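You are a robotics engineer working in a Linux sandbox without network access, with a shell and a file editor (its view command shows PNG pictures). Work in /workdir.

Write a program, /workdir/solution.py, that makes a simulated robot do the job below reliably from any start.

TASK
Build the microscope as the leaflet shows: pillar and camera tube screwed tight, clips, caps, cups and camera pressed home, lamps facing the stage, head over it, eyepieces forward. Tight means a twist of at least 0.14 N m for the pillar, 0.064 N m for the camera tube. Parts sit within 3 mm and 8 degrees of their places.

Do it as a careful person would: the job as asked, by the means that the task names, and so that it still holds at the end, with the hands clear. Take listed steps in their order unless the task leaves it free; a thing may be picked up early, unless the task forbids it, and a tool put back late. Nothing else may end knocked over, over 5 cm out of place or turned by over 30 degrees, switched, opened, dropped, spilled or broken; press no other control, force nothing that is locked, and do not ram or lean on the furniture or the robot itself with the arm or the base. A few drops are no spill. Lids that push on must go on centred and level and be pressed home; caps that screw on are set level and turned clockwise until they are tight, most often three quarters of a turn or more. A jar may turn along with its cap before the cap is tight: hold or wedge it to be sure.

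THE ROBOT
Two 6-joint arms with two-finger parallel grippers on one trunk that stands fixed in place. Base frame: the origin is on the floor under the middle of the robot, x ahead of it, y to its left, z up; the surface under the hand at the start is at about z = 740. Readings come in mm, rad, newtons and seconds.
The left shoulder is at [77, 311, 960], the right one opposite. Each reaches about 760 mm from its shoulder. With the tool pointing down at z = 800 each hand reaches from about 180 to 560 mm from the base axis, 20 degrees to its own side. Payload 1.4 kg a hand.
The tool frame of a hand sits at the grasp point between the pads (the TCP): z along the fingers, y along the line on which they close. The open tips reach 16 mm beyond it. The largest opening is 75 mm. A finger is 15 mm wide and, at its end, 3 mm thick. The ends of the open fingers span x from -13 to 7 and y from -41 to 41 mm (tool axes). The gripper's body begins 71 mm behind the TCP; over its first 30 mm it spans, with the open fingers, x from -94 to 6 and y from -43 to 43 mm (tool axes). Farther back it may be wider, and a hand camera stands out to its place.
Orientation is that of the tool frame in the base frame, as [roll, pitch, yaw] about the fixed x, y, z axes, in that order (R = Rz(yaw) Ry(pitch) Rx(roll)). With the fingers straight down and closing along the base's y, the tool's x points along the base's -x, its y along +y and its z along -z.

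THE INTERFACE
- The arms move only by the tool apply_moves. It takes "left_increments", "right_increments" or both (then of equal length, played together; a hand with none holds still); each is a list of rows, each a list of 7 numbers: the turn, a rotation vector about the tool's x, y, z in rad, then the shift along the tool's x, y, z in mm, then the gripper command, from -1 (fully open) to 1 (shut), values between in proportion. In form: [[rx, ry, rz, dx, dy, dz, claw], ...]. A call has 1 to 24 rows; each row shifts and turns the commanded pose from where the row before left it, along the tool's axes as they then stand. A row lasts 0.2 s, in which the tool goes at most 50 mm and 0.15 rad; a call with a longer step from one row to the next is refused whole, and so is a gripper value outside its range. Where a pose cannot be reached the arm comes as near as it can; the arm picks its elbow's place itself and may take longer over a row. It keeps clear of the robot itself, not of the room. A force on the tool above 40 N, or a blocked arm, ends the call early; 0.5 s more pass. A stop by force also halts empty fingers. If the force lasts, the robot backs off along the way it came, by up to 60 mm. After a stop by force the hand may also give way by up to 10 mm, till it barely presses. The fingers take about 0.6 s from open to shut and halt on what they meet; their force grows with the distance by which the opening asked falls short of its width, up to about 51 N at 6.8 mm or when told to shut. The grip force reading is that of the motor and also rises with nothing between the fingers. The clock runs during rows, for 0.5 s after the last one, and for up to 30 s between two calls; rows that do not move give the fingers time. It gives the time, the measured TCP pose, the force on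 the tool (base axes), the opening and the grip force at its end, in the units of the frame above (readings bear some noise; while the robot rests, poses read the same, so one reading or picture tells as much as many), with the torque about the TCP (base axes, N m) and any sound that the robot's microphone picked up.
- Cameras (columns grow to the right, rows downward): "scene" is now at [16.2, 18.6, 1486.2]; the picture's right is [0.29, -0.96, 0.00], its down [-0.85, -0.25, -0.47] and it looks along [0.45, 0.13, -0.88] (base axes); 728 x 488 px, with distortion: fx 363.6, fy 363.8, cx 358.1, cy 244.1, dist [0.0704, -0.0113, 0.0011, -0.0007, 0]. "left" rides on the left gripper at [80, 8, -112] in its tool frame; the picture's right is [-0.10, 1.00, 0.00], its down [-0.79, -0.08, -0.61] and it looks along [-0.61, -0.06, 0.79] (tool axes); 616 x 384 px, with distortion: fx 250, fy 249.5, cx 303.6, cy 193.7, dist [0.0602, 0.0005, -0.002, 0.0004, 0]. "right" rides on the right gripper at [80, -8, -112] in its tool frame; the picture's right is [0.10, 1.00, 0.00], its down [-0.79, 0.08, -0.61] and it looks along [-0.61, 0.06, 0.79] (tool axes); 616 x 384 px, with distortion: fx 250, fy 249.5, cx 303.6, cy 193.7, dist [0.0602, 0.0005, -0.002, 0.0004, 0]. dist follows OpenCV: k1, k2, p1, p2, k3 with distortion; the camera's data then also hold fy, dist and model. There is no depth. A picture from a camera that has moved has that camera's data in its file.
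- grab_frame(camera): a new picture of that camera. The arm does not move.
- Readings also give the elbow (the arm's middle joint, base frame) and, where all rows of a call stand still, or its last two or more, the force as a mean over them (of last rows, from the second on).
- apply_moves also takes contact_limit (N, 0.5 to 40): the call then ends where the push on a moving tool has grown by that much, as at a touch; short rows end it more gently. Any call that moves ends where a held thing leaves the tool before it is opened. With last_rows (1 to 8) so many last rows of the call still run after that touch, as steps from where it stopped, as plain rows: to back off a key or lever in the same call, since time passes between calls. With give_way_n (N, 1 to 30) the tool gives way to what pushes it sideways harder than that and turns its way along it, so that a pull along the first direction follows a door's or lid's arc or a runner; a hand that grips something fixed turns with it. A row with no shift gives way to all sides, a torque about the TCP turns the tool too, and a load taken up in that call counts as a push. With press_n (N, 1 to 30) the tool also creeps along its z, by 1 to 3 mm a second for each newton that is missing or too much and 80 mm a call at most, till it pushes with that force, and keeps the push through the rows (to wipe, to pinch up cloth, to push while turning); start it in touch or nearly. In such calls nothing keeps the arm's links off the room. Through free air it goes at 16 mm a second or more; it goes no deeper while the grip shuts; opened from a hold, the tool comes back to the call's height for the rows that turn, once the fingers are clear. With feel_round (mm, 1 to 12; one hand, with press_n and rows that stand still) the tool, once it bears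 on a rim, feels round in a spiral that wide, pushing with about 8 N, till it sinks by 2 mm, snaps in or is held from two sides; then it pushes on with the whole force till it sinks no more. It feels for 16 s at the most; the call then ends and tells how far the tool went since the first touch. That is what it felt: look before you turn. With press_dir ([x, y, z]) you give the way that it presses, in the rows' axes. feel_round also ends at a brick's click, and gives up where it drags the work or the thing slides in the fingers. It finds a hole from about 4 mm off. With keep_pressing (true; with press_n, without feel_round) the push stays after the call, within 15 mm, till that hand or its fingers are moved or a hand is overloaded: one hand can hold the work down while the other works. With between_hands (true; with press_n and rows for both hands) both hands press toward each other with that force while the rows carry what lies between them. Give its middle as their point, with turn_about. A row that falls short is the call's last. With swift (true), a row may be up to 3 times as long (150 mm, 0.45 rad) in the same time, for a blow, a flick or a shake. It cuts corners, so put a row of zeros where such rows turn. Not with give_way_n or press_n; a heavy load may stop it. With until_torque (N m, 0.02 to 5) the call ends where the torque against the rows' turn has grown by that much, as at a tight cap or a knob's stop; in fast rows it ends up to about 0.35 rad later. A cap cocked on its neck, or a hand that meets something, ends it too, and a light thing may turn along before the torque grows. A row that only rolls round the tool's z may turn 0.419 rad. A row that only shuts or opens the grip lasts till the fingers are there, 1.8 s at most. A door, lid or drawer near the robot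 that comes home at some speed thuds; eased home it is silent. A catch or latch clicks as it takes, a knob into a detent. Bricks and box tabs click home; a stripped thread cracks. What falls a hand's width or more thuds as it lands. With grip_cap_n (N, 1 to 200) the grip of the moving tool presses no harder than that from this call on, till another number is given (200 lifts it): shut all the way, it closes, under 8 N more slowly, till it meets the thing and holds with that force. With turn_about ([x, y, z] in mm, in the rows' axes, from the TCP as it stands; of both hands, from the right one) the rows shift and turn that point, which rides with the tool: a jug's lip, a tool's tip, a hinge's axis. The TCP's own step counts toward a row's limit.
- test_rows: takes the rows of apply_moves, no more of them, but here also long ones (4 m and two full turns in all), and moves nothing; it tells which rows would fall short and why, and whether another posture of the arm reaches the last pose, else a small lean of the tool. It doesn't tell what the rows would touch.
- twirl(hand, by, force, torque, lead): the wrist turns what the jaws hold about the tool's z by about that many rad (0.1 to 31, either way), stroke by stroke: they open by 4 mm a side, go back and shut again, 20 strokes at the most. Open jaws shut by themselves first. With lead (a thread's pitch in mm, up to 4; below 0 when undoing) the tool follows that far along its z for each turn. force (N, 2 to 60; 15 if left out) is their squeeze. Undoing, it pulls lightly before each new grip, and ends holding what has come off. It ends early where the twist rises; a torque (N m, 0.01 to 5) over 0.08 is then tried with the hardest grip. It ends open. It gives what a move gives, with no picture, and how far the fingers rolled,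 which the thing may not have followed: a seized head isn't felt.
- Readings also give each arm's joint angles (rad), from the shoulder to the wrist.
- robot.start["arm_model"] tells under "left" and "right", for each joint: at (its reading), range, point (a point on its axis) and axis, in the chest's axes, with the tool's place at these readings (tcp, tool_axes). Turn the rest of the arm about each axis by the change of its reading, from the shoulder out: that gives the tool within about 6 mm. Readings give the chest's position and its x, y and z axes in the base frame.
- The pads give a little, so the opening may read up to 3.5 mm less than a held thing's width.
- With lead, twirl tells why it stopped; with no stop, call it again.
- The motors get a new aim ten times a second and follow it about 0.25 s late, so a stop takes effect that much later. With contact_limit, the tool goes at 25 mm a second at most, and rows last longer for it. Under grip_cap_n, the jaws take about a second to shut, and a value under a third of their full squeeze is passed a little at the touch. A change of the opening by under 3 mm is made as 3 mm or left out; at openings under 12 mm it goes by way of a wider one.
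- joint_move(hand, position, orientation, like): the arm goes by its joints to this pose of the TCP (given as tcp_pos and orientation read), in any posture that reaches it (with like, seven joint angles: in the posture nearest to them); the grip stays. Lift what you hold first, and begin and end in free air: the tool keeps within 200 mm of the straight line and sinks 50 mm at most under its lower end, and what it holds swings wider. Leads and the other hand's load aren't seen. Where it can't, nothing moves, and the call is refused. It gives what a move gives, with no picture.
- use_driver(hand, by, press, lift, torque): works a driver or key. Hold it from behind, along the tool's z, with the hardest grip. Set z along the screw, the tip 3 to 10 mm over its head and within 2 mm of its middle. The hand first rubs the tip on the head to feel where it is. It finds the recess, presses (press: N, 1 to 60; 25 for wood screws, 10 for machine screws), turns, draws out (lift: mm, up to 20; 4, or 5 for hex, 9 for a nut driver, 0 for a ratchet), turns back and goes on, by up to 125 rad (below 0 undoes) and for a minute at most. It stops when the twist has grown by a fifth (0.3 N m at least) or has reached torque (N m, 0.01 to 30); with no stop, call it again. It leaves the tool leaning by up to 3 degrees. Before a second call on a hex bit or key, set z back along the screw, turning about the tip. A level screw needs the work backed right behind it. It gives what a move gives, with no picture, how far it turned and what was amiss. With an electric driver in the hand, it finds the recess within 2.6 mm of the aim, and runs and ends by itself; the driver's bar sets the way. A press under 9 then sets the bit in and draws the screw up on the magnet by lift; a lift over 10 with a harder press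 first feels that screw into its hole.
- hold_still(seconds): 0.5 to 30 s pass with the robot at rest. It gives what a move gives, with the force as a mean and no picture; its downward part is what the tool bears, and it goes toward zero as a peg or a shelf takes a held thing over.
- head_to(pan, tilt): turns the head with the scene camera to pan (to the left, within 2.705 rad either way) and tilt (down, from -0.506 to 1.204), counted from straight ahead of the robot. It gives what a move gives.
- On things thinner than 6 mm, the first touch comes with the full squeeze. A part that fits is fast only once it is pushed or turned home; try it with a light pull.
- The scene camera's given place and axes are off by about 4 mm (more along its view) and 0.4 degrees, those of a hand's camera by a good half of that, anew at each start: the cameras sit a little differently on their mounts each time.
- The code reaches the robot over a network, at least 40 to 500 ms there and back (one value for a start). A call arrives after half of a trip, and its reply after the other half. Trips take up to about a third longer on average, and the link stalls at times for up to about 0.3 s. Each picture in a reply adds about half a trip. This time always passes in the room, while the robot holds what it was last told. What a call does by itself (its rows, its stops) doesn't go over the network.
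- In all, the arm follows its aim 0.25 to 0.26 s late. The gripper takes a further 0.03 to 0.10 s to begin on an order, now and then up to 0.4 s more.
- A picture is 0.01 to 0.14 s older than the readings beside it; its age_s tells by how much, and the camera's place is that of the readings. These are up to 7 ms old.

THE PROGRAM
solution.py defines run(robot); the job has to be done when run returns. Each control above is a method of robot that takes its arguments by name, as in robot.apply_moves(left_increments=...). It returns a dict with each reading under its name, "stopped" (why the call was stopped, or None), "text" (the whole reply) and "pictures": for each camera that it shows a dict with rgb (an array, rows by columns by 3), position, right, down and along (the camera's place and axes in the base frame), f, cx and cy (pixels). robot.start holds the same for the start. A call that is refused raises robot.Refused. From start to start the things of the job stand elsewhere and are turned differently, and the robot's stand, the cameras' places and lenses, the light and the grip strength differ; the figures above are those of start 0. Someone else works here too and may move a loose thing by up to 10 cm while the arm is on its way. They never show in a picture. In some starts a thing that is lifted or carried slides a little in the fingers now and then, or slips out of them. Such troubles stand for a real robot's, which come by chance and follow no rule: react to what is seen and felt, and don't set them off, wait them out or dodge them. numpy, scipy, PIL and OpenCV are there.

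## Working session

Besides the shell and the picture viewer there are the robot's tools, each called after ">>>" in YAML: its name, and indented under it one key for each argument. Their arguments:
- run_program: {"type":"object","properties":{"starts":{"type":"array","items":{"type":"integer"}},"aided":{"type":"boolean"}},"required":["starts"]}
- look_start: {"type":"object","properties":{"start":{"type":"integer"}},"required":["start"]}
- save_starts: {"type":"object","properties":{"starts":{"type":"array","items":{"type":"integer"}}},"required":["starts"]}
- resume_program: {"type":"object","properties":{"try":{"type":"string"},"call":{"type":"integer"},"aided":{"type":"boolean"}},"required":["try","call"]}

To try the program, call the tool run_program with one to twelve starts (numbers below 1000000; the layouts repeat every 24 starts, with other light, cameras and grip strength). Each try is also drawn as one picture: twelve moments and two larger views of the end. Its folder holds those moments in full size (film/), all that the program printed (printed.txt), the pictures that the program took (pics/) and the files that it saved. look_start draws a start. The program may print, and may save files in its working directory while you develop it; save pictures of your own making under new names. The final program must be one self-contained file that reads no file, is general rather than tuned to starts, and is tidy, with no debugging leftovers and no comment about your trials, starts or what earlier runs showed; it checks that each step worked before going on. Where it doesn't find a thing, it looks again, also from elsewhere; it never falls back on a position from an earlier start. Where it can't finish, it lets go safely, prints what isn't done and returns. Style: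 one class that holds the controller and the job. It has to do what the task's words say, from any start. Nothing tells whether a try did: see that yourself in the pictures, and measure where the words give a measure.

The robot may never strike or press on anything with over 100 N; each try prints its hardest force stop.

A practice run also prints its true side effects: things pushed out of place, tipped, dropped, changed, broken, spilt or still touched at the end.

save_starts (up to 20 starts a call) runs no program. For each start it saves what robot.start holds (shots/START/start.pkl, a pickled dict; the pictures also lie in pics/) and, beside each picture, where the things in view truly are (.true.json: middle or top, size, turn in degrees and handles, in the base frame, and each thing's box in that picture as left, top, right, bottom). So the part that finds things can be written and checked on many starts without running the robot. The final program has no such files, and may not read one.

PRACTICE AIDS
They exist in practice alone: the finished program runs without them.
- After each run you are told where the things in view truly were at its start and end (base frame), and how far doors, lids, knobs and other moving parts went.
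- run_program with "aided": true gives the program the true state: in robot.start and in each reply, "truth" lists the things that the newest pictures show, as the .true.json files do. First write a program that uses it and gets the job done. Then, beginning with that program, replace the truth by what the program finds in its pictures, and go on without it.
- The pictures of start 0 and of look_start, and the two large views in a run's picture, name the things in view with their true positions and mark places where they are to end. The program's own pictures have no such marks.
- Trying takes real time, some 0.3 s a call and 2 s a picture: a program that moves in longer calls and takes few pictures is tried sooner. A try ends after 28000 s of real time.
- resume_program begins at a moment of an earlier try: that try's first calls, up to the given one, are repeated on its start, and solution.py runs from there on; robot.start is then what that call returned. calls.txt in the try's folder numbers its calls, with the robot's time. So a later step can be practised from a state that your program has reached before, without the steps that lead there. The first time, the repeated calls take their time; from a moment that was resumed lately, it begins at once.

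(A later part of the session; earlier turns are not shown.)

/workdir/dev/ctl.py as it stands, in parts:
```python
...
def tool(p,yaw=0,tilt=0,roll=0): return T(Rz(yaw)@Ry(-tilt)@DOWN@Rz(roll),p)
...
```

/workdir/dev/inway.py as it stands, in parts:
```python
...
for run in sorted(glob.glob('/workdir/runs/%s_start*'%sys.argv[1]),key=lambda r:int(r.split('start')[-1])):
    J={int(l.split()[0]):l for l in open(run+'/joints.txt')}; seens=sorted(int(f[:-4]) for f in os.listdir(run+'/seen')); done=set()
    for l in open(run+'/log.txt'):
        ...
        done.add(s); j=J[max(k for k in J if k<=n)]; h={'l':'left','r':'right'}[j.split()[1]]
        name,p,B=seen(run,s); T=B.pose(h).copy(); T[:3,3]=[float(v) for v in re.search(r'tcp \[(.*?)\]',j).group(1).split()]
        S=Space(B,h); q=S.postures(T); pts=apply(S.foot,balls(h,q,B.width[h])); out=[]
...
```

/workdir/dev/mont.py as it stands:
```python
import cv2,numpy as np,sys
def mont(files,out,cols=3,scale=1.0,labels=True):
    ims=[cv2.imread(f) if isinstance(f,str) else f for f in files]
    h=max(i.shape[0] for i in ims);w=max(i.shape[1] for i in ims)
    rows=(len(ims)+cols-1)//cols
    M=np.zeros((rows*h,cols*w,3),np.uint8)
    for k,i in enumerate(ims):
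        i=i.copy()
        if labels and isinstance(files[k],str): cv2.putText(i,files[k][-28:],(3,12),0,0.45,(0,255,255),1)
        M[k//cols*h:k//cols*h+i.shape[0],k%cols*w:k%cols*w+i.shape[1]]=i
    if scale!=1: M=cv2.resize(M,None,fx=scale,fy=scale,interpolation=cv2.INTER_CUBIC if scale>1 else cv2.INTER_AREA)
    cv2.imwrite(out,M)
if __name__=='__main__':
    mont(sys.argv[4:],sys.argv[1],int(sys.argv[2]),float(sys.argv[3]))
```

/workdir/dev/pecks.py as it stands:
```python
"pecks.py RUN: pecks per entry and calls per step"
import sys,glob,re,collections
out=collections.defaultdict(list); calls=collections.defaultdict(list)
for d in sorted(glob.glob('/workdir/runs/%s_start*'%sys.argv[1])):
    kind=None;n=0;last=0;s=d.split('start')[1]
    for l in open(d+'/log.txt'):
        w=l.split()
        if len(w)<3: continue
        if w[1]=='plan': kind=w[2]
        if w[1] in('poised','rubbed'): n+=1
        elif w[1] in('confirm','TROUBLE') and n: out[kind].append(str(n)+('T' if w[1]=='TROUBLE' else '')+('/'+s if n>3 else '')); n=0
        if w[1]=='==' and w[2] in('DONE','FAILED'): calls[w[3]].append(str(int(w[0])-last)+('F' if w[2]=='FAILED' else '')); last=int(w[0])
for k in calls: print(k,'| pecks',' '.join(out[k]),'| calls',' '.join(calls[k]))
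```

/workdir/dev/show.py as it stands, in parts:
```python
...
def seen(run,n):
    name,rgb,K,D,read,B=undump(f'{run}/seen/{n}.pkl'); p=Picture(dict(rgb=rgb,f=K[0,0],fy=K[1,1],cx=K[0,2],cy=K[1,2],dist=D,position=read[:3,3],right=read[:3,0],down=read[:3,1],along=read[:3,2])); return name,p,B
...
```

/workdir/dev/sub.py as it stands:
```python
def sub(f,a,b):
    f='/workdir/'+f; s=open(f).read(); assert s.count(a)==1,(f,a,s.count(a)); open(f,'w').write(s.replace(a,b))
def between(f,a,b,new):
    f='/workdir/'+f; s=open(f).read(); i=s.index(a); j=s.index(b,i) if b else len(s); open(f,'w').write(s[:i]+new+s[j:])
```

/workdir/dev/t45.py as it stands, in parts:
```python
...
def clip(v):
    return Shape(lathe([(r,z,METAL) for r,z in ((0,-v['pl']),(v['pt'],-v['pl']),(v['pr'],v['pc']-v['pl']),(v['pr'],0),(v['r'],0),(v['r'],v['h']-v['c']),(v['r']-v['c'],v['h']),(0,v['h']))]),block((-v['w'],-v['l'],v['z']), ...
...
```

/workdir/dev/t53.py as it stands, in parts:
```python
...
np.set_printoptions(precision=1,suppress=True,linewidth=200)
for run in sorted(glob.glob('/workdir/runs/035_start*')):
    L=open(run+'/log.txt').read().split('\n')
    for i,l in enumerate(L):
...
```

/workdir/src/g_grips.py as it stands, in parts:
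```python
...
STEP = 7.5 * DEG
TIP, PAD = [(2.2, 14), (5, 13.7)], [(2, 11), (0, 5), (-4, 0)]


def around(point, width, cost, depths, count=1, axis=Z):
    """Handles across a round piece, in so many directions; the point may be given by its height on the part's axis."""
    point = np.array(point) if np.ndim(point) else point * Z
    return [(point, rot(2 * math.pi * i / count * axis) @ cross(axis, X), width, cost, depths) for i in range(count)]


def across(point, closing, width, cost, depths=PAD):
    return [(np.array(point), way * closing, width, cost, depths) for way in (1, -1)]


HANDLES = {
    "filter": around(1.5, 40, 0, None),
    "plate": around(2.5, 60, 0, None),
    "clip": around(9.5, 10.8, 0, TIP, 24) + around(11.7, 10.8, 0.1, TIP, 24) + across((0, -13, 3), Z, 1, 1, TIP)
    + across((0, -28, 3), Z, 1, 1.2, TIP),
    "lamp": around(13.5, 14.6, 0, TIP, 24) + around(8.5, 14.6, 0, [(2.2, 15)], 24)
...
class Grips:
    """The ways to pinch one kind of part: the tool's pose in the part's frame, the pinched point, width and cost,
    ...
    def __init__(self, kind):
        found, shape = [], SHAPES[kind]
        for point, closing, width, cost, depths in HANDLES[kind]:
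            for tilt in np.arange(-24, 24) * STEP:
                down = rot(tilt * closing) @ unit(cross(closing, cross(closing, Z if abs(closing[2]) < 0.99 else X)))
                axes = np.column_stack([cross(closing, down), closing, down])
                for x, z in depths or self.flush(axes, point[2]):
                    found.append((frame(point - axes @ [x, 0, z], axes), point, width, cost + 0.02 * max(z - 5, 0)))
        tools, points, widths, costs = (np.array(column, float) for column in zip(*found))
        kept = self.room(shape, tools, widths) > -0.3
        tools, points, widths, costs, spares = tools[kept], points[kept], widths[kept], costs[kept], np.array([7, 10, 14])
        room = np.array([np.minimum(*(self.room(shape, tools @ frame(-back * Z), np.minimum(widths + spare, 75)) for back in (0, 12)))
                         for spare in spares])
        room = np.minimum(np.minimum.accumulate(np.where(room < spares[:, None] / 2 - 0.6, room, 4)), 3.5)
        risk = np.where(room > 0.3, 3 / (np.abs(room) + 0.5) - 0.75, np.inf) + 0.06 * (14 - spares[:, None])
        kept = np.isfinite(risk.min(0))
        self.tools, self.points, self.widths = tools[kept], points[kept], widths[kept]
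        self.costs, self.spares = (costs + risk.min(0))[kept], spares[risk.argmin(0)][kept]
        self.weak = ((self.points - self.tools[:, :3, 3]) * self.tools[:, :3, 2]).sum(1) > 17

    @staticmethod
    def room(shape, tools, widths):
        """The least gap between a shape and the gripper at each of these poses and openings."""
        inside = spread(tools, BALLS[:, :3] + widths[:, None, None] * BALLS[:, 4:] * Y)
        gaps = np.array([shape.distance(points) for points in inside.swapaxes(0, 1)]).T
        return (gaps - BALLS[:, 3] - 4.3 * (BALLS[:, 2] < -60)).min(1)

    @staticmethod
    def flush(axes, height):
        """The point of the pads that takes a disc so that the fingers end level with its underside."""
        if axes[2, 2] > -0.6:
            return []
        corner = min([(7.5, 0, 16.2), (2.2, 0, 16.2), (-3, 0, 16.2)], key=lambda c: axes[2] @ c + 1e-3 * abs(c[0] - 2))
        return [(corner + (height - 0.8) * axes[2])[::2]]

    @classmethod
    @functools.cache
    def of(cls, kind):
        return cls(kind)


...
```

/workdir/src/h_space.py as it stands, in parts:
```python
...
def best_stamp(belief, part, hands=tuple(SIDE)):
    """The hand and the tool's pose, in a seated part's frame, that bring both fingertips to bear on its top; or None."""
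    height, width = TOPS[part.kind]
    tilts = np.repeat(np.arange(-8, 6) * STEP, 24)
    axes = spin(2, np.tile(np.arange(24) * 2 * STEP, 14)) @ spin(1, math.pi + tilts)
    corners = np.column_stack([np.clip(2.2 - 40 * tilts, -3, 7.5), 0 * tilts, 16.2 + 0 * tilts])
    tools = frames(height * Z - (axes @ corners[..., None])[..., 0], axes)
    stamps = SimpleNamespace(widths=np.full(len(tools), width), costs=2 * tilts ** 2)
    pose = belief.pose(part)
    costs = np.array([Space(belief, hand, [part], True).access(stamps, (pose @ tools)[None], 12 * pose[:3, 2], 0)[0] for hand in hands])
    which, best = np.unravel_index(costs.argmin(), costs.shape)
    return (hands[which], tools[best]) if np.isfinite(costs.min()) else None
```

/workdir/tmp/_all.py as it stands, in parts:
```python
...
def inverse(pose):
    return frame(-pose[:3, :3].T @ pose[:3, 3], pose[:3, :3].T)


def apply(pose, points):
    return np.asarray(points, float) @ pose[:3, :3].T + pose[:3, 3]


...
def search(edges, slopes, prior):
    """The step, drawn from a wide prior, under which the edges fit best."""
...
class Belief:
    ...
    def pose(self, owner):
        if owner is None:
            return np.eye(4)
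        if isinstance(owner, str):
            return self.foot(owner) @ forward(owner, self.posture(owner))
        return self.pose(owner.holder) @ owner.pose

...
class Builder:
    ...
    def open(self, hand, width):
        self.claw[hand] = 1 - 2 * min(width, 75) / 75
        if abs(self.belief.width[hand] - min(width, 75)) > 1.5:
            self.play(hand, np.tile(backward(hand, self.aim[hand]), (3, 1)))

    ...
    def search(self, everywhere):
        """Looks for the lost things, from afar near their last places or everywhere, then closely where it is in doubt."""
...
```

```bash
cd /workdir/dev; grep -n "BALLS\|FINGERS\|GRIPPER" ../src/c_parts.py ../src/e_kinematics.py | head; sed -n 60,95p ../src/c_parts.py; cat > t54.py <<'EOF'
from show import *
import re
np.set_printoptions(precision=1,suppress=True,linewidth=200)
R=[]
for run in sorted(glob.glob('/workdir/runs/035_start*')):
    L=open(run+'/log.txt').read().split('\n'); J={int(l.split()[0]):l for l in open(run+'/joints.txt')}
    for i,l in enumerate(L):
        if ' grasp ' in l:
            n0=int(l.split()[0]); nxt=[m for m in L[i+1:i+5] if ' review ' in m and 'scene' not in m]
            if not nxt or int(nxt[0].split()[0])>n0+3: continue
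            n=int(nxt[0].split()[0]); name,p,B=seen(run,n); tool=B.pose(name)
            for m in (n0-1,n0):
                tcp=np.array(re.search(r'tcp \[(.*?)\]',J[m]).group(1).split(),float); f=np.array(re.search(r' f \[(.*?)\]',J[m]).group(1).split(),float)
                if m==n0-1: z0=tcp[2]; f0=f[2]
            up=tool[2,:3]; lean=math.degrees(math.atan2(up[0],-up[2])); miss=float(l[l.index('[')+1:l.index('|')].split()[2])
            low=z0-TABLE+up[2]*16.2+min(7.5*up[0],-4*up[0])
            if low<5: R.append((lean,low,miss,tcp[2]-z0,f0,l.split()[2],run[-2:],n0))
for r in sorted(R): print('lean %.0f low %.1f miss %.1f shut %.1f f %.0f %s %s %d'%r)
EOF
python t54.py | awk '{printf "%s; ", $0; if (NR%3==0) print ""}'
```

```text
../src/c_parts.py:87:FINGERS = {way: finger(way) for way in (1, -1)}
../src/c_parts.py:88:GRIPPER = Shape(block((-94, -52, -101), (6, 52, -71), NOTHING), block((-2, -64, -72), (9, 64, -59), NOTHING),
../src/e_kinematics.py:117:BALLS = gripper_balls()
../src/e_kinematics.py:118:LINK_BALLS = [(1, 0.6, 42), (1, 1.0, 48), (2, 0.25, 46), (2, 0.5, 40), (2, 0.75, 38), (2, 1.0, 44), (3, 0.5, 42)]
../src/e_kinematics.py:119:RADII = np.concatenate([BALLS[:, 3], [r for _, _, r in LINK_BALLS], [42]])
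../src/e_kinematics.py:125:    inside = BALLS[:, :3] + np.asarray(width, float)[..., None, None] * BALLS[:, 4:] * Y
../src/e_kinematics.py:126:    links = [points[..., j, :] * (1 - f) + points[..., j + 1, :] * f for j, f, _ in LINK_BALLS]
    "tube": Shape(lathe([(0, 10, BLACK), (10, 10, METAL), (10, 0, METAL), (15, 0, METAL), (15, 13.4, BLACK),
                         (15, 27.1, METAL), (15, 32.1, METAL), (14, 33.1, METAL), (10.2, 33.1, BLACK), (10.2, 39.3, BLACK),
                         (0, 39.3, BLACK)]), spacing=2),
    "camera": Shape(
        block((-19, -19, 6), (19, 19, 36), BLUE, 2.3), ring(10.4, 15, 6, BLACK), rod((0, 0, 35), (0, 0, 36.1), 9, BLACK),
        spacing=2),
    "eyepiece": Shape(lathe([(0, -19.5, METAL), (11.3, -19.5, METAL), (11.3, 0, BLACK), (14.5, 0, BLACK), (14.5, 23.3, BLACK),
                             (12.5, 23.3, BLACK), (12.5, 26.4, BLACK), (11.2, 27.9, BLACK), (10.2, 27.9, WHITE),
                             (7.1, 27.9, BLACK), (0, 27.9, BLACK)]), spacing=2),
    "cup": Shape(lathe([(r, z, BLACK) for r, z in ((12.4, 0), (15.8, 0), (16.9, 13.5), (12.4, 13.5), (10, 6), (12.4, 5),
                                                   (12.4, 0))]), spacing=2),
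    "wide tray": Shape(
        block((-120, -70, 0), (180, 70, 4.5), TRAY), rod((0, 0, 4.5), (0, 0, 14), 15, TRAY),
        rod((-80, 0, 4.5), (-80, 0, 14), 12, TRAY), post(71, 12, 7, 3, 19), post(116, 12, 7, 3, 19),
        post(159, 52, 9.5, 4.6, 21), post(159, -27, 9.5, 4.6, 21), spacing=4),
    "small tray": Shape(block((-170, -68, 0), (40, 52, 4.5), TRAY), ring(26, 32, 42, TRAY, (-100, 0, 0)), spacing=4),
    "leaflet": Shape(solid([(x, y, z) for x, z in ((0, 0), (190, 243), (196, 240), (196, 0)) for y in (-218, 218)], NOTHING), spacing=10),
}
WEIGHTS = {"head": 0.78, "arm": 0.4, "pillar": 0.27, "sleeve": 0.06, "tube": 0.07, "camera": 0.07, "eyepiece": 0.06, "lamp": 0.03}


def finger(way):
    cuts = [[(x, way * y, z) for x in (7.5, back) for y in (inner, outer)] for z, back, inner, outer in FINGER_SECTIONS]
    return Shape(solid(cuts[0] + cuts[1], HAND), solid(cuts[1] + cuts[2], HAND), solid(sum(cuts[2:], []), HAND), spacing=2)


FINGER_SECTIONS = [(16.2, -3, 0, 3), (-9, -24, 0.1, 6.8), (-36, -58, 2.3, 18.1), (-50, -93, 3.5, 24), (-68, -93, 4.5, 24)]
FINGERS = {way: finger(way) for way in (1, -1)}
GRIPPER = Shape(block((-94, -52, -101), (6, 52, -71), NOTHING), block((-2, -64, -72), (9, 64, -59), NOTHING),
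                rod((-44, 0, -100), (-44, 0, -200), 38, NOTHING), block((-10, -14, -140), (98, 14, -127), NOTHING), spacing=50)
LINKS = [Shape(rod((0, 0, -45), (0, 0, length + 45), 52, NOTHING), spacing=50) for length in (264, 252, 74)]
BENCH = Shape(block((0, -600, 0), (1100, -45, 25), NOTHING), block((450, -600, 0), (1100, -60, 120), NOTHING), spacing=50)
TRUNK = Shape(block((-200, -405, 815), (157, 405, 897), NOTHING), rod((0, 0, 897), (0, 0, 1400), 35, NOTHING),
              *(rod((60, y, 897), (60, y, 1000), 55, NOTHING) for y in (300, -300)), spacing=50)


lean -52 low 4.4 miss -0.0 shut 1.4 f 0 lamp 23 936; lean -52 low 4.1 miss -0.5 shut 0.9 f 0 cap 22 954; lean -51 low 3.6 miss 0.2 shut -0.1 f 0 cap 15 1312; 
lean -51 low 3.0 miss 0.5 shut 0.4 f 1 cap 19 960; lean -51 low 4.4 miss -0.6 shut -0.1 f 0 cap t5 1020; lean -51 low 3.8 miss -0.5 shut -0.2 f 1 cap t9 1130; 
lean -51 low 4.4 miss -0.6 shut 0.5 f 2 lamp 22 580; lean -51 low 3.7 miss 0.0 shut 0.1 f -0 lamp 20 641; lean -51 low 4.2 miss -0.5 shut -0.6 f 0 lamp 10 935; 
lean -50 low 3.5 miss -0.1 shut 0.0 f -1 cap 21 1037; lean -49 low 1.2 miss -2.3 shut -0.2 f 0 clip 10 352; lean -48 low -0.5 miss -0.9 shut -0.3 f 1 clip t9 596; 
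lean -47 low 1.1 miss -0.5 shut 0.8 f 0 cup 23 1962; lean -47 low 1.4 miss -1.8 shut -0.4 f 2 clip 10 306; lean -46 low 2.0 miss -0.7 shut 0.7 f 4 clip 10 201; 
lean -46 low 3.0 miss 0.8 shut 0.9 f 0 cap 10 1333; lean -46 low 0.6 miss -0.9 shut -0.5 f 6 clip 19 393; lean -46 low 2.9 miss 0.8 shut -0.2 f -0 cap 20 1065; 
lean -45 low 2.7 miss -1.1 shut -0.3 f 4 clip 22 398; lean -45 low 0.8 miss -0.5 shut 0.2 f 2 cup 20 1518; lean -45 low 1.8 miss -1.4 shut -0.8 f 2 clip 22 362; 
lean -45 low 1.0 miss -0.4 shut -0.3 f 1 cup t4 1754; lean -45 low 3.6 miss 0.1 shut 0.0 f 2 lamp t9 823; lean -45 low 3.1 miss -0.2 shut 0.3 f 0 lamp t4 625; 
lean -45 low 3.8 miss 0.3 shut -0.2 f 1 lamp 20 711; lean -45 low 1.6 miss 0.4 shut 0.0 f 1 lamp t4 796; lean -44 low 3.0 miss 0.5 shut 0.0 f -0 lamp t9 742; 
lean -44 low 3.8 miss -0.3 shut -0.6 f 0 cap t4 1066; lean -44 low 4.0 miss -0.4 shut 0.0 f 0 cap 23 1253; lean -44 low 4.2 miss -0.6 shut 0.1 f 0 cap 11 886; 
lean -44 low 3.1 miss -1.6 shut -1.3 f 1 clip 21 349; lean -43 low 2.0 miss -1.9 shut -0.3 f 0 clip 14 326; lean -42 low 0.6 miss -0.5 shut 0.4 f 2 clip 22 254; 
lean -41 low 1.5 miss -0.6 shut -0.5 f 1 clip t5 473; lean -40 low 4.4 miss 0.4 shut 0.4 f 0 cup 11 1400; lean -39 low 4.8 miss -0.0 shut 1.6 f 2 cup t9 1537; 
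lean -39 low 4.9 miss -0.3 shut 0.0 f 2 cup t9 1626; lean -38 low 3.7 miss 0.6 shut 0.5 f 1 cup t4 1693; lean -38 low 4.6 miss 0.2 shut 0.4 f 1 cup 22 1394; 
lean -38 low 3.8 miss -0.3 shut 0.0 f -1 lamp 15 920; lean -38 low 4.7 miss -0.2 shut 0.1 f 0 lamp 11 516; lean -38 low 1.2 miss -0.6 shut 0.3 f 0 filter 22 147; 
lean -37 low 3.1 miss 0.4 shut 1.0 f -0 lamp 23 833; lean -37 low 2.9 miss -0.2 shut 0.0 f -1 lamp 19 554; lean -36 low 0.7 miss -0.1 shut -0.9 f 2 filter 19 170; 
lean -36 low 5.0 miss -0.7 shut -0.5 f 2 cup t4 1626; lean -35 low 3.8 miss -0.1 shut 0.2 f 0 lamp 15 853; lean -33 low 1.3 miss -0.7 shut -0.2 f 1 clip 19 447; 
lean -32 low 2.8 miss -1.3 shut -0.2 f 2 clip 10 271; lean -31 low 2.8 miss 0.3 shut -1.4 f 3 lamp 20 684; lean -31 low 1.5 miss -0.5 shut -0.3 f 14 clip 19 358; 
lean -28 low 4.7 miss 0.3 shut 0.2 f 1 cup 21 1424; lean -25 low 4.8 miss -0.2 shut -0.1 f 1 cup t4 1667; lean -24 low 3.7 miss 0.8 shut 0.4 f 1 cup t9 1575; 
lean -24 low 4.1 miss -0.4 shut 0.5 f 1 lamp 10 905; lean -21 low 1.6 miss 0.1 shut 0.0 f 1 clip 20 382; lean -16 low 3.5 miss 0.4 shut -0.6 f -0 lamp t9 800; 
lean -14 low 3.9 miss 0.4 shut -0.3 f 0 lamp 23 908; lean -13 low 2.8 miss -0.4 shut -1.0 f 1 clip 19 289; lean -0 low 4.5 miss -0.2 shut 0.3 f 0 lamp 22 123; 
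lean -0 low 3.0 miss -0.2 shut -0.1 f -1 clip 14 224; lean 0 low 2.6 miss -0.4 shut -0.7 f 1 clip 22 281; lean 0 low 3.7 miss -0.5 shut 0.2 f 1 clip 15 192; 
lean 2 low 2.6 miss -0.4 shut -0.5 f 2 clip 21 231; lean 2 low 2.3 miss -0.4 shut -0.1 f -0 clip 23 280; lean 2 low 1.8 miss 0.3 shut -0.4 f 1 clip 15 298; 
lean 9 low 5.0 miss 0.4 shut 0.2 f 0 lamp 23 776; lean 9 low 4.3 miss 0.5 shut 0.0 f 0 lamp t5 665; lean 14 low 4.9 miss -0.1 shut -0.5 f 0 lamp t5 641; 
lean 16 low 4.6 miss 0.3 shut -0.4 f 0 lamp 15 883; lean 17 low 4.4 miss 0.0 shut -0.3 f 0 lamp 14 770; lean 18 low 3.6 miss 0.6 shut 0.0 f -0 lamp 10 842; 
lean 23 low 2.9 miss -0.3 shut 0.0 f 3 tube 21 1113; lean 28 low 2.8 miss -2.3 shut -0.3 f 5 clip 22 311; lean 29 low 5.0 miss 0.3 shut 0.0 f 0 lamp 14 445; 
lean 29 low 3.0 miss 0.0 shut 0.1 f 2 lamp 10 815; lean 30 low 3.4 miss -0.6 shut -0.2 f 4 lamp 23 884; lean 30 low 3.6 miss -0.4 shut 0.0 f 1 lamp 23 856; 
lean 30 low 3.6 miss -0.4 shut -0.1 f 3 lamp 15 950; lean 30 low 1.9 miss -1.9 shut 0.0 f 3 clip 21 263; lean 30 low 4.3 miss -1.6 shut -0.5 f 5 clip t5 280; 
lean 31 low 3.5 miss -0.4 shut -0.2 f 2 tube 15 1487; lean 31 low 3.8 miss -3.5 shut 0.0 f 0 clip 23 310; lean 32 low 2.5 miss -2.1 shut -0.7 f 4 clip 14 361; 
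lean 32 low 2.4 miss -2.7 shut 0.0 f -1 clip t4 343; lean 32 low 2.6 miss -3.1 shut 0.1 f 2 clip 11 349; lean 33 low 1.1 miss -2.0 shut 0.0 f 3 clip t4 501; 
lean 33 low 3.1 miss -3.4 shut 1.3 f 1 clip 19 482; lean 33 low 3.0 miss -3.2 shut -0.1 f 2 clip 23 624; lean 33 low 2.0 miss -2.9 shut -0.4 f 7 clip 10 385; 
lean 33 low 3.7 miss -3.9 shut 0.2 f 1 clip t5 524; lean 33 low 3.5 miss -3.5 shut -0.1 f 1 clip 19 318; lean 33 low 1.9 miss -2.0 shut -0.5 f 8 clip 20 515; 
lean 33 low 1.3 miss -1.6 shut -0.3 f 8 clip 14 254; lean 33 low 2.5 miss -2.7 shut -0.2 f 4 clip 15 329; lean 33 low 4.0 miss -4.4 shut -0.4 f 0 clip 10 713; 
lean 34 low 1.3 miss -1.6 shut 0.2 f 10 clip 15 226; lean 34 low 3.5 miss -3.9 shut -0.2 f 1 clip 10 414; lean 34 low 2.3 miss -2.3 shut -0.4 f 9 clip 20 415; 
```

```bash
cd /workdir/dev; python pecks.py 035; sed -n 100,130p ../src/e_kinematics.py
```

```text
filter | pecks 1 1 2 1 1 1 1 1 2 1 3 1 2 1 3 1 2 1 1 1 2 1 3 1 | calls 125 128 134 128 210 156 137 200 125 125 128 147
plate | pecks 3 1 3 1 2 1 1 1 2 1 2 1 3 1 1 1 1 1 1 1 1 1 1 1 1 1 1 1 3 1 1 1 1 3 1 2 1 1 1 1 1 1 1 1 1 1 1 1 1 1 2 1 1 1 | calls 63 64 74 54 65 214 80 40 75 179 49 46
clip | pecks 1 14T/10 2 1 2 2 1 2 1T 2 3 1 2 1 2 1 4/22 1 14T/23 6/23 3 4/4 9/5 1 14T/9 2 | calls 64 540 91 133 0F 3F 97 106 99 560F 2F 160 104 98 138 2F 2F 86 261F 0F 3F 100 143 65 499 147 161 0F 282 133 465 51F
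lamp | pecks 1 1 1 1 1 14T/14 1 1 1 1 1 1 1 1 1 1 1 1 1 1 1 1 1 1 2 | calls 98 119 24 18 81 108 16 20 82 396 67 134 18 60 78 61 117 19 20 70 56 20 21 57 100 17 53 164 44F 168 0F 38 142 0F 21 80 105
pillar | pecks 3 1T 1 1 1 1 1 1 1 1 2 1 | calls 226 190 180 135 123 149 211 204 139 134 152 141
sleeve | pecks 1 1 1 1 1 1 1 1 1 1 1 | calls 41 38 84F 39 36 37 40 36 39 56 36 37
arm | pecks 1 1 1 1 1 1 1 1 1 1 1 | calls 38 3F 38 3F 17F 80 3F 112 79 16 14F 82 3F 3F 62 20 4F 81 17 39 46 3F 14F 42
cap | pecks 1 1 1 4/19 1 1 1 1 1 1 1 | calls 46 45 46 80 48 41 36 45 40 44 43
head | pecks 1 1 1 1 1 1 1 1 1 1 1 | calls 81 16 31 154 16 104 16 231 44 38 39 19 31 58 30 27 85 28 80 11 99 88 56 28
tube | pecks 1 1 1 1 1 1 1 1 1 | calls 193 176 168 611F 147 157 134 150 201F 168 157
camera | pecks 1 1 3 1 1 1 3 1 1 | calls 39 42 94 39 40 44 248F 49 42
eyepiece | pecks 1 1 1 1 1 1 1 1 1 1 2 2 1 2 1 7/4 1 1 1 1 | calls 45 48 43 39 37 33 37 42 42 42 51 66 35 54 36 126 46 40 48 39
cup | pecks 1 1 1 1 1 1 1 1 1 1 1 1 1 1 2T 1 1T 1 1 1 1T 2 1 | calls 50 43 38 48 37 41 46 47 52 43 42 43 40 94 106 130 43 40 87 42

def gripper_balls():
    """Balls that fill a gripper: x, y, z in the tool's frame, radius, and the share of the opening that adds to y."""
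    balls, sections = [], np.array(FINGER_SECTIONS[::-1]).T
    for z in (14.7, 11, 6.5, 1, -6, -15, -26, -40, -57):
        back, inner, outer = (np.interp(z, sections[0], values) for values in sections[1:])
        r = (outer - inner) / 2
        for x in np.linspace(back + r, 7.5 - r, int((7.5 - back - 2 * r) / (2 * r + 1.5)) + 2):
            balls += [(x, way * (inner + r), z, r, way / 2) for way in (1, -1)]
    balls += [(x, way * 23, z, 5, way / 2) for x in (-89, 3) for z in (-52, -63) for way in (1, -1)]
    balls += [(x, y, -86, 17, 0) for x in (-79, -56, -32, -9) for y in (-28, 0, 28)]
    balls += [(x, y, -72, 6, 0) for x in (-89, 1) for y in (-39, -13, 13, 39)]
    balls += [(-44, 0, -125, 38, 0), (-44, 0, -166, 44, 0), (5, 0, -122, 16, 0), (32, 0, -124, 14, 0), (58, 0, -124, 14, 0),
              (84, 0, -124, 22, 0)]
    return np.array(balls)


BALLS = gripper_balls()
LINK_BALLS = [(1, 0.6, 42), (1, 1.0, 48), (2, 0.25, 46), (2, 0.5, 40), (2, 0.75, 38), (2, 1.0, 44), (3, 0.5, 42)]
RADII = np.concatenate([BALLS[:, 3], [r for _, _, r in LINK_BALLS], [42]])


def balls(hand, joints, width):
    """The middles of the balls that fill the gripper and the arm, for any array of postures."""
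    tool, points, axes = skeleton(hand, joints)
    inside = BALLS[:, :3] + np.asarray(width, float)[..., None, None] * BALLS[:, 4:] * Y
    links = [points[..., j, :] * (1 - f) + points[..., j + 1, :] * f for j, f, _ in LINK_BALLS]
    motor = points[..., 4, :] - 42 * axes[..., 4, :]
    return np.concatenate([spread(tool, inside), np.stack(links + [motor], -2)], -2)
```

```bash
cd /workdir/dev; python - <<'EOF'
from sub import *
sub('src/e_kinematics.py','''    balls += [(x, way * 23, z, 5''','''    balls += [(x, way * 1.5, 15.6, 0.6, way / 2) for x in (-6.4, 6.9) for way in (1, -1)]
    balls += [(x, way * 23, z, 5''')
sub('src/g_grips.py','''TIP, PAD = [(2.2, 14), (5, 13.7)], [(2, 11), (0, 5), (-4, 0)]''','''TIP, PAD = [(2.2, 14), (5, 13.7)], [(2, 11), (0, 5), (-4, 0)]
CORNERS = np.array([(7.5, 0, 16.2), (2.2, 0, 16.2), (-7, 0, 16.2)])''')
sub('src/g_grips.py','''    """Handles across a round piece, in so many directions; the point may be given by its height on the part's axis."""''','''    """Handles across a round piece, in so many directions; the point may be given by its height on the part's axis.

    A depth is the x and z of a point of the pads, or the way up of a part that is taken with the fingertips on the table."""''')
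sub('src/g_grips.py','''around(1.5, 40, 0, None)''','''around(1.5, 40, 0, [Z])''')
sub('src/g_grips.py','''around(2.5, 60, 0, None)''','''around(2.5, 60, 0, [Z])''')
sub('src/g_grips.py','''    "clip": around(9.5, 10.8, 0, TIP, 24) + around(11.7, 10.8, 0.1, TIP, 24) + across((0, -13, 3), Z, 1, 1, TIP)
    + across((0, -28, 3), Z, 1, 1.2, TIP),''','''    "clip": around(9.5, 10.8, 0.5, TIP, 24) + around(11.7, 10.8, 0.9, TIP, 24) + across((0, -13, 3), Z, 1, 1.5, TIP)
    + across((0, -28, 3), Z, 1, 1.7, TIP) + [h for z in np.arange(9, 18) for h in across(z * Z, Y, 10.8, 0.12 * (z - 15), [X, -X])],''')
sub('src/g_grips.py','''                for x, z in depths or self.flush(axes, point[2]):
''','''                for x, z in depths if len(depths[0]) == 2 else self.flush(shape, axes, point, depths):
''')
between('src/g_grips.py','''    @staticmethod
    def flush(''','''    @classmethod''','''    @staticmethod
    def flush(shape, axes, point, ups):
        """The points of the pads that take a part so that the fingers end level with its underside."""
        for up in ups:
            if up @ axes[:, 2] < -0.6:
                corner = min(CORNERS, key=lambda corner: up @ axes @ corner + 1e-3 * abs(corner[0] - 2))
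                yield (corner + (((point - shape.cloud) @ up).max() - 0.8) * up @ axes)[::2]

''')
sub('src/h_space.py','''np.clip(2.2 - 40 * tilts, -3, 7.5)''','''np.clip(2.2 - 80 * tilts, -7, 7.5)''')
EOF
sed -n 1,30p sub.py; grep -n "flush" -B2 -A8 ../src/g_grips.py | sed -n 14,40p
cat > t55.py <<'EOF'
from lib import *
import time
for k in HANDLES:
    t=time.time(); g=Grips.of(k); print(k,len(g.tools),'%.1f'%(time.time()-t),end='; ')
g=Grips.of('clip'); print()
for T,p,c,s in zip(g.tools,g.points,g.costs,g.spares):
    if T[1,1]>0.999 and T[0,2]<-0.6 and abs(p[1])<1 and p[2] not in(9.5,11.7):
        up=T[0,:3]; print('lean %.0f z %.0f cost %.2f spare %d pin_toward_x %.1f'%(math.degrees(math.atan2(up[0],-up[2])),p[2],c,s,-T[2,0]),end=' | ')
EOF
python t55.py
```

```text
def sub(f,a,b):
    f='/workdir/'+f; s=open(f).read(); assert s.count(a)==1,(f,a,s.count(a)); open(f,'w').write(s.replace(a,b))
def between(f,a,b,new):
    f='/workdir/'+f; s=open(f).read(); i=s.index(a); j=s.index(b,i) if b else len(s); open(f,'w').write(s[:i]+new+s[j:])
77-    @staticmethod
78:    def flush(shape, axes, point, ups):
79-        """The points of the pads that take a part so that the fingers end level with its underside."""
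80-        for up in ups:
81-            if up @ axes[:, 2] < -0.6:
82-                corner = min(CORNERS, key=lambda corner: up @ axes @ corner + 1e-3 * abs(corner[0] - 2))
83-                yield (corner + (((point - shape.cloud) @ up).max() - 0.8) * up @ axes)[::2]
84-
85-    @classmethod
86-    @functools.cache
filter 15 0.0; plate 15 0.0; clip 3216 0.9; lamp 3568 2.4; pillar 215 0.1; sleeve 192 0.1; arm 1137 1.3; cap 240 0.1; head 2241 2.4; tube 288 0.1; camera 336 0.2; eyepiece 240 0.1; cup 192 0.1; 
lean 7 z 9 cost 1.92 spare 14 pin_toward_x -1.0 | lean 7 z 10 cost 0.43 spare 14 pin_toward_x -1.0 | lean -53 z 11 cost 0.98 spare 14 pin_toward_x -0.6 | lean 7 z 11 cost -0.01 spare 14 pin_toward_x -1.0 | lean 15 z 11 cost 0.93 spare 14 pin_toward_x -1.0 | lean -53 z 12 cost 0.30 spare 14 pin_toward_x -0.6 | lean -45 z 12 cost 1.58 spare 14 pin_toward_x -0.7 | lean 7 z 12 cost -0.17 spare 14 pin_toward_x -1.0 | lean 15 z 12 cost 0.25 spare 14 pin_toward_x -1.0 | lean 22 z 12 cost 1.43 spare 14 pin_toward_x -0.9 | lean -53 z 13 cost 0.06 spare 14 pin_toward_x -0.6 | lean -45 z 13 cost 0.60 spare 14 pin_toward_x -0.7 | lean 7 z 13 cost -0.10 spare 14 pin_toward_x -1.0 | lean 15 z 13 cost 0.16 spare 14 pin_toward_x -1.0 | lean 22 z 13 cost 0.99 spare 14 pin_toward_x -0.9 | lean 30 z 13 cost 2.59 spare 14 pin_toward_x -0.9 | lean -53 z 14 cost 0.05 spare 14 pin_toward_x -0.6 | lean -45 z 14 cost 0.59 spare 14 pin_toward_x -0.7 | lean 7 z 14 cost 0.02 spare 14 pin_toward_x -1.0 | lean 15 z 14 cost 0.27 spare 14 pin_toward_x -1.0 | lean 22 z 14 cost 1.19 spare 14 pin_toward_x -0.9 | lean -53 z 15 cost 0.17 spare 14 pin_toward_x -0.6 | lean -45 z 15 cost 0.46 spare 14 pin_toward_x -0.7 | lean -38 z 15 cost 2.25 spare 14 pin_toward_x -0.8 | lean 7 z 15 cost 0.14 spare 14 pin_toward_x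 -1.0 | lean 15 z 15 cost 0.32 spare 14 pin_toward_x -1.0 | lean 22 z 15 cost 1.31 spare 14 pin_toward_x -0.9 | lean -53 z 16 cost 0.29 spare 14 pin_toward_x -0.6 | lean -45 z 16 cost 0.36 spare 14 pin_toward_x -0.7 | lean -38 z 16 cost 1.14 spare 14 pin_toward_x -0.8 | lean 7 z 16 cost 0.26 spare 14 pin_toward_x -1.0 | lean 15 z 16 cost 0.34 spare 14 pin_toward_x -1.0 | lean 22 z 16 cost 1.28 spare 14 pin_toward_x -0.9 | lean -53 z 17 cost 0.41 spare 14 pin_toward_x -0.6 | lean -45 z 17 cost 0.40 spare 14 pin_toward_x -0.7 | lean -38 z 17 cost 0.72 spare 14 pin_toward_x -0.8 | lean -30 z 17 cost 1.56 spare 14 pin_toward_x -0.9 | lean -0 z 17 cost 2.25 spare 14 pin_toward_x -1.0 | lean 7 z 17 cost 0.38 spare 14 pin_toward_x -1.0 | lean 15 z 17 cost 0.38 spare 14 pin_toward_x -1.0 | lean 22 z 17 cost 1.08 spare 14 pin_toward_x -0.9 | 
```

```bash
cd /workdir/dev; cat > t55.py <<'EOF'
from lib import *
g=Grips.of('clip'); R={}
for T,p,c,s in zip(g.tools,g.points,g.costs,g.spares):
    if abs(T[1,1])>0.999 and T[0,2]<-0.5 and abs(p[1])<1:
        up=T[0,:3]; t=np.linspace(0,13.2,133); q=apply(inverse(T),np.outer(t,Z)); on=(q[:,0]>-7)&(q[:,0]<7.5)&(q[:,2]<16.2)
        low=5.25+apply(T,CORNERS)[:,0].min()
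        if low>0: R.setdefault((int(np.sign(-T[2,0])),round(math.degrees(math.atan2(up[0],-up[2])))),[]).append((round(c,2),'z%.1f low%.1f bite%.1f'%(p[2],low,on.sum()/10)))
for k in sorted(R): print(k,sorted(R[k])[:3])
EOF
python t55.py | sed 's/np.float64//g'
```

```text
(-1, -53) [((0.05), 'z14.0 low0.8 bite2.7'), ((0.06), 'z13.0 low0.8 bite3.7'), ((0.17), 'z15.0 low0.8 bite1.7')]
(-1, -45) [((0.36), 'z16.0 low0.8 bite1.7'), ((0.4), 'z17.0 low0.8 bite0.7'), ((0.46), 'z15.0 low0.8 bite2.7')]
(-1, -38) [((0.72), 'z17.0 low0.8 bite2.0'), ((1.14), 'z16.0 low0.8 bite3.0'), ((2.25), 'z15.0 low0.8 bite4.0')]
(-1, -30) [((1.56), 'z17.0 low0.8 bite4.0')]
(-1, 0) [((2.25), 'z17.0 low0.8 bite5.4')]
(-1, 7) [((-0.17), 'z12.0 low0.8 bite1.8'), ((-0.1), 'z13.0 low0.8 bite0.8'), ((-0.01), 'z11.0 low0.8 bite2.8')]
(-1, 15) [((0.16), 'z13.0 low0.8 bite1.4'), ((0.25), 'z12.0 low0.8 bite2.4'), ((0.27), 'z14.0 low0.8 bite0.4')]
(-1, 22) [((0.99), 'z13.0 low0.8 bite2.1'), ((1.08), 'z17.0 low0.8 bite0.0'), ((1.19), 'z14.0 low0.8 bite1.1')]
(-1, 30) [((2.59), 'z13.0 low0.8 bite2.8')]
(1, -52) [((0.97), 'z17.0 low0.8 bite2.0'), ((1.31), 'z16.0 low0.8 bite3.0'), ((2.15), 'z15.0 low0.8 bite4.0')]
(1, -45) [((0.36), 'z16.0 low0.8 bite1.7'), ((0.4), 'z17.0 low0.8 bite0.7'), ((0.45), 'z15.0 low0.8 bite2.7')]
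(1, -37) [((0.06), 'z14.0 low0.8 bite2.7'), ((0.13), 'z13.0 low0.8 bite3.7'), ((0.15), 'z15.0 low0.8 bite1.7')]
(1, -30) [((-0.2), 'z12.0 low0.8 bite3.8'), ((-0.09), 'z13.0 low0.8 bite2.8'), ((-0.08), 'z11.0 low0.8 bite4.8')]
(1, -22) [((-0.34), 'z11.0 low0.8 bite4.1'), ((-0.31), 'z10.0 low0.8 bite5.1'), ((-0.22), 'z12.0 low0.8 bite3.1')]
(1, -15) [((-0.51), 'z9.0 low0.8 bite5.4'), ((-0.46), 'z10.0 low0.8 bite4.4'), ((-0.34), 'z11.0 low0.8 bite3.4')]
(1, -7) [((-0.58), 'z9.0 low0.8 bite4.8'), ((-0.46), 'z10.0 low0.8 bite3.8'), ((-0.34), 'z11.0 low0.8 bite2.8')]
(1, 0) [((-0.14), 'z12.0 low0.8 bite6.5'), ((-0.1), 'z13.0 low0.8 bite5.5'), ((0.02), 'z14.0 low0.8 bite4.5')]
(1, 8) [((0.74), 'z9.5 low1.2 bite6.3'), ((1.07), 'z11.7 low1.2 bite4.1'), ((1.29), 'z11.7 low1.9 bite6.9')]
(1, 15) [((1.31), 'z11.7 low0.7 bite7.0'), ((3.48), 'z9.5 low0.7 bite9.2')]
(1, 30) [((1.56), 'z17.0 low0.8 bite4.0')]
(1, 38) [((0.72), 'z17.0 low0.8 bite2.0'), ((1.14), 'z16.0 low0.8 bite3.0'), ((2.25), 'z15.0 low0.8 bite4.0')]
(1, 45) [((0.36), 'z16.0 low0.8 bite1.7'), ((0.4), 'z17.0 low0.8 bite0.7'), ((0.46), 'z15.0 low0.8 bite2.7')]
(1, 53) [((0.1), 'z14.0 low0.8 bite2.7'), ((0.17), 'z13.0 low0.8 bite3.7'), ((0.17), 'z15.0 low0.8 bite1.7')]
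```

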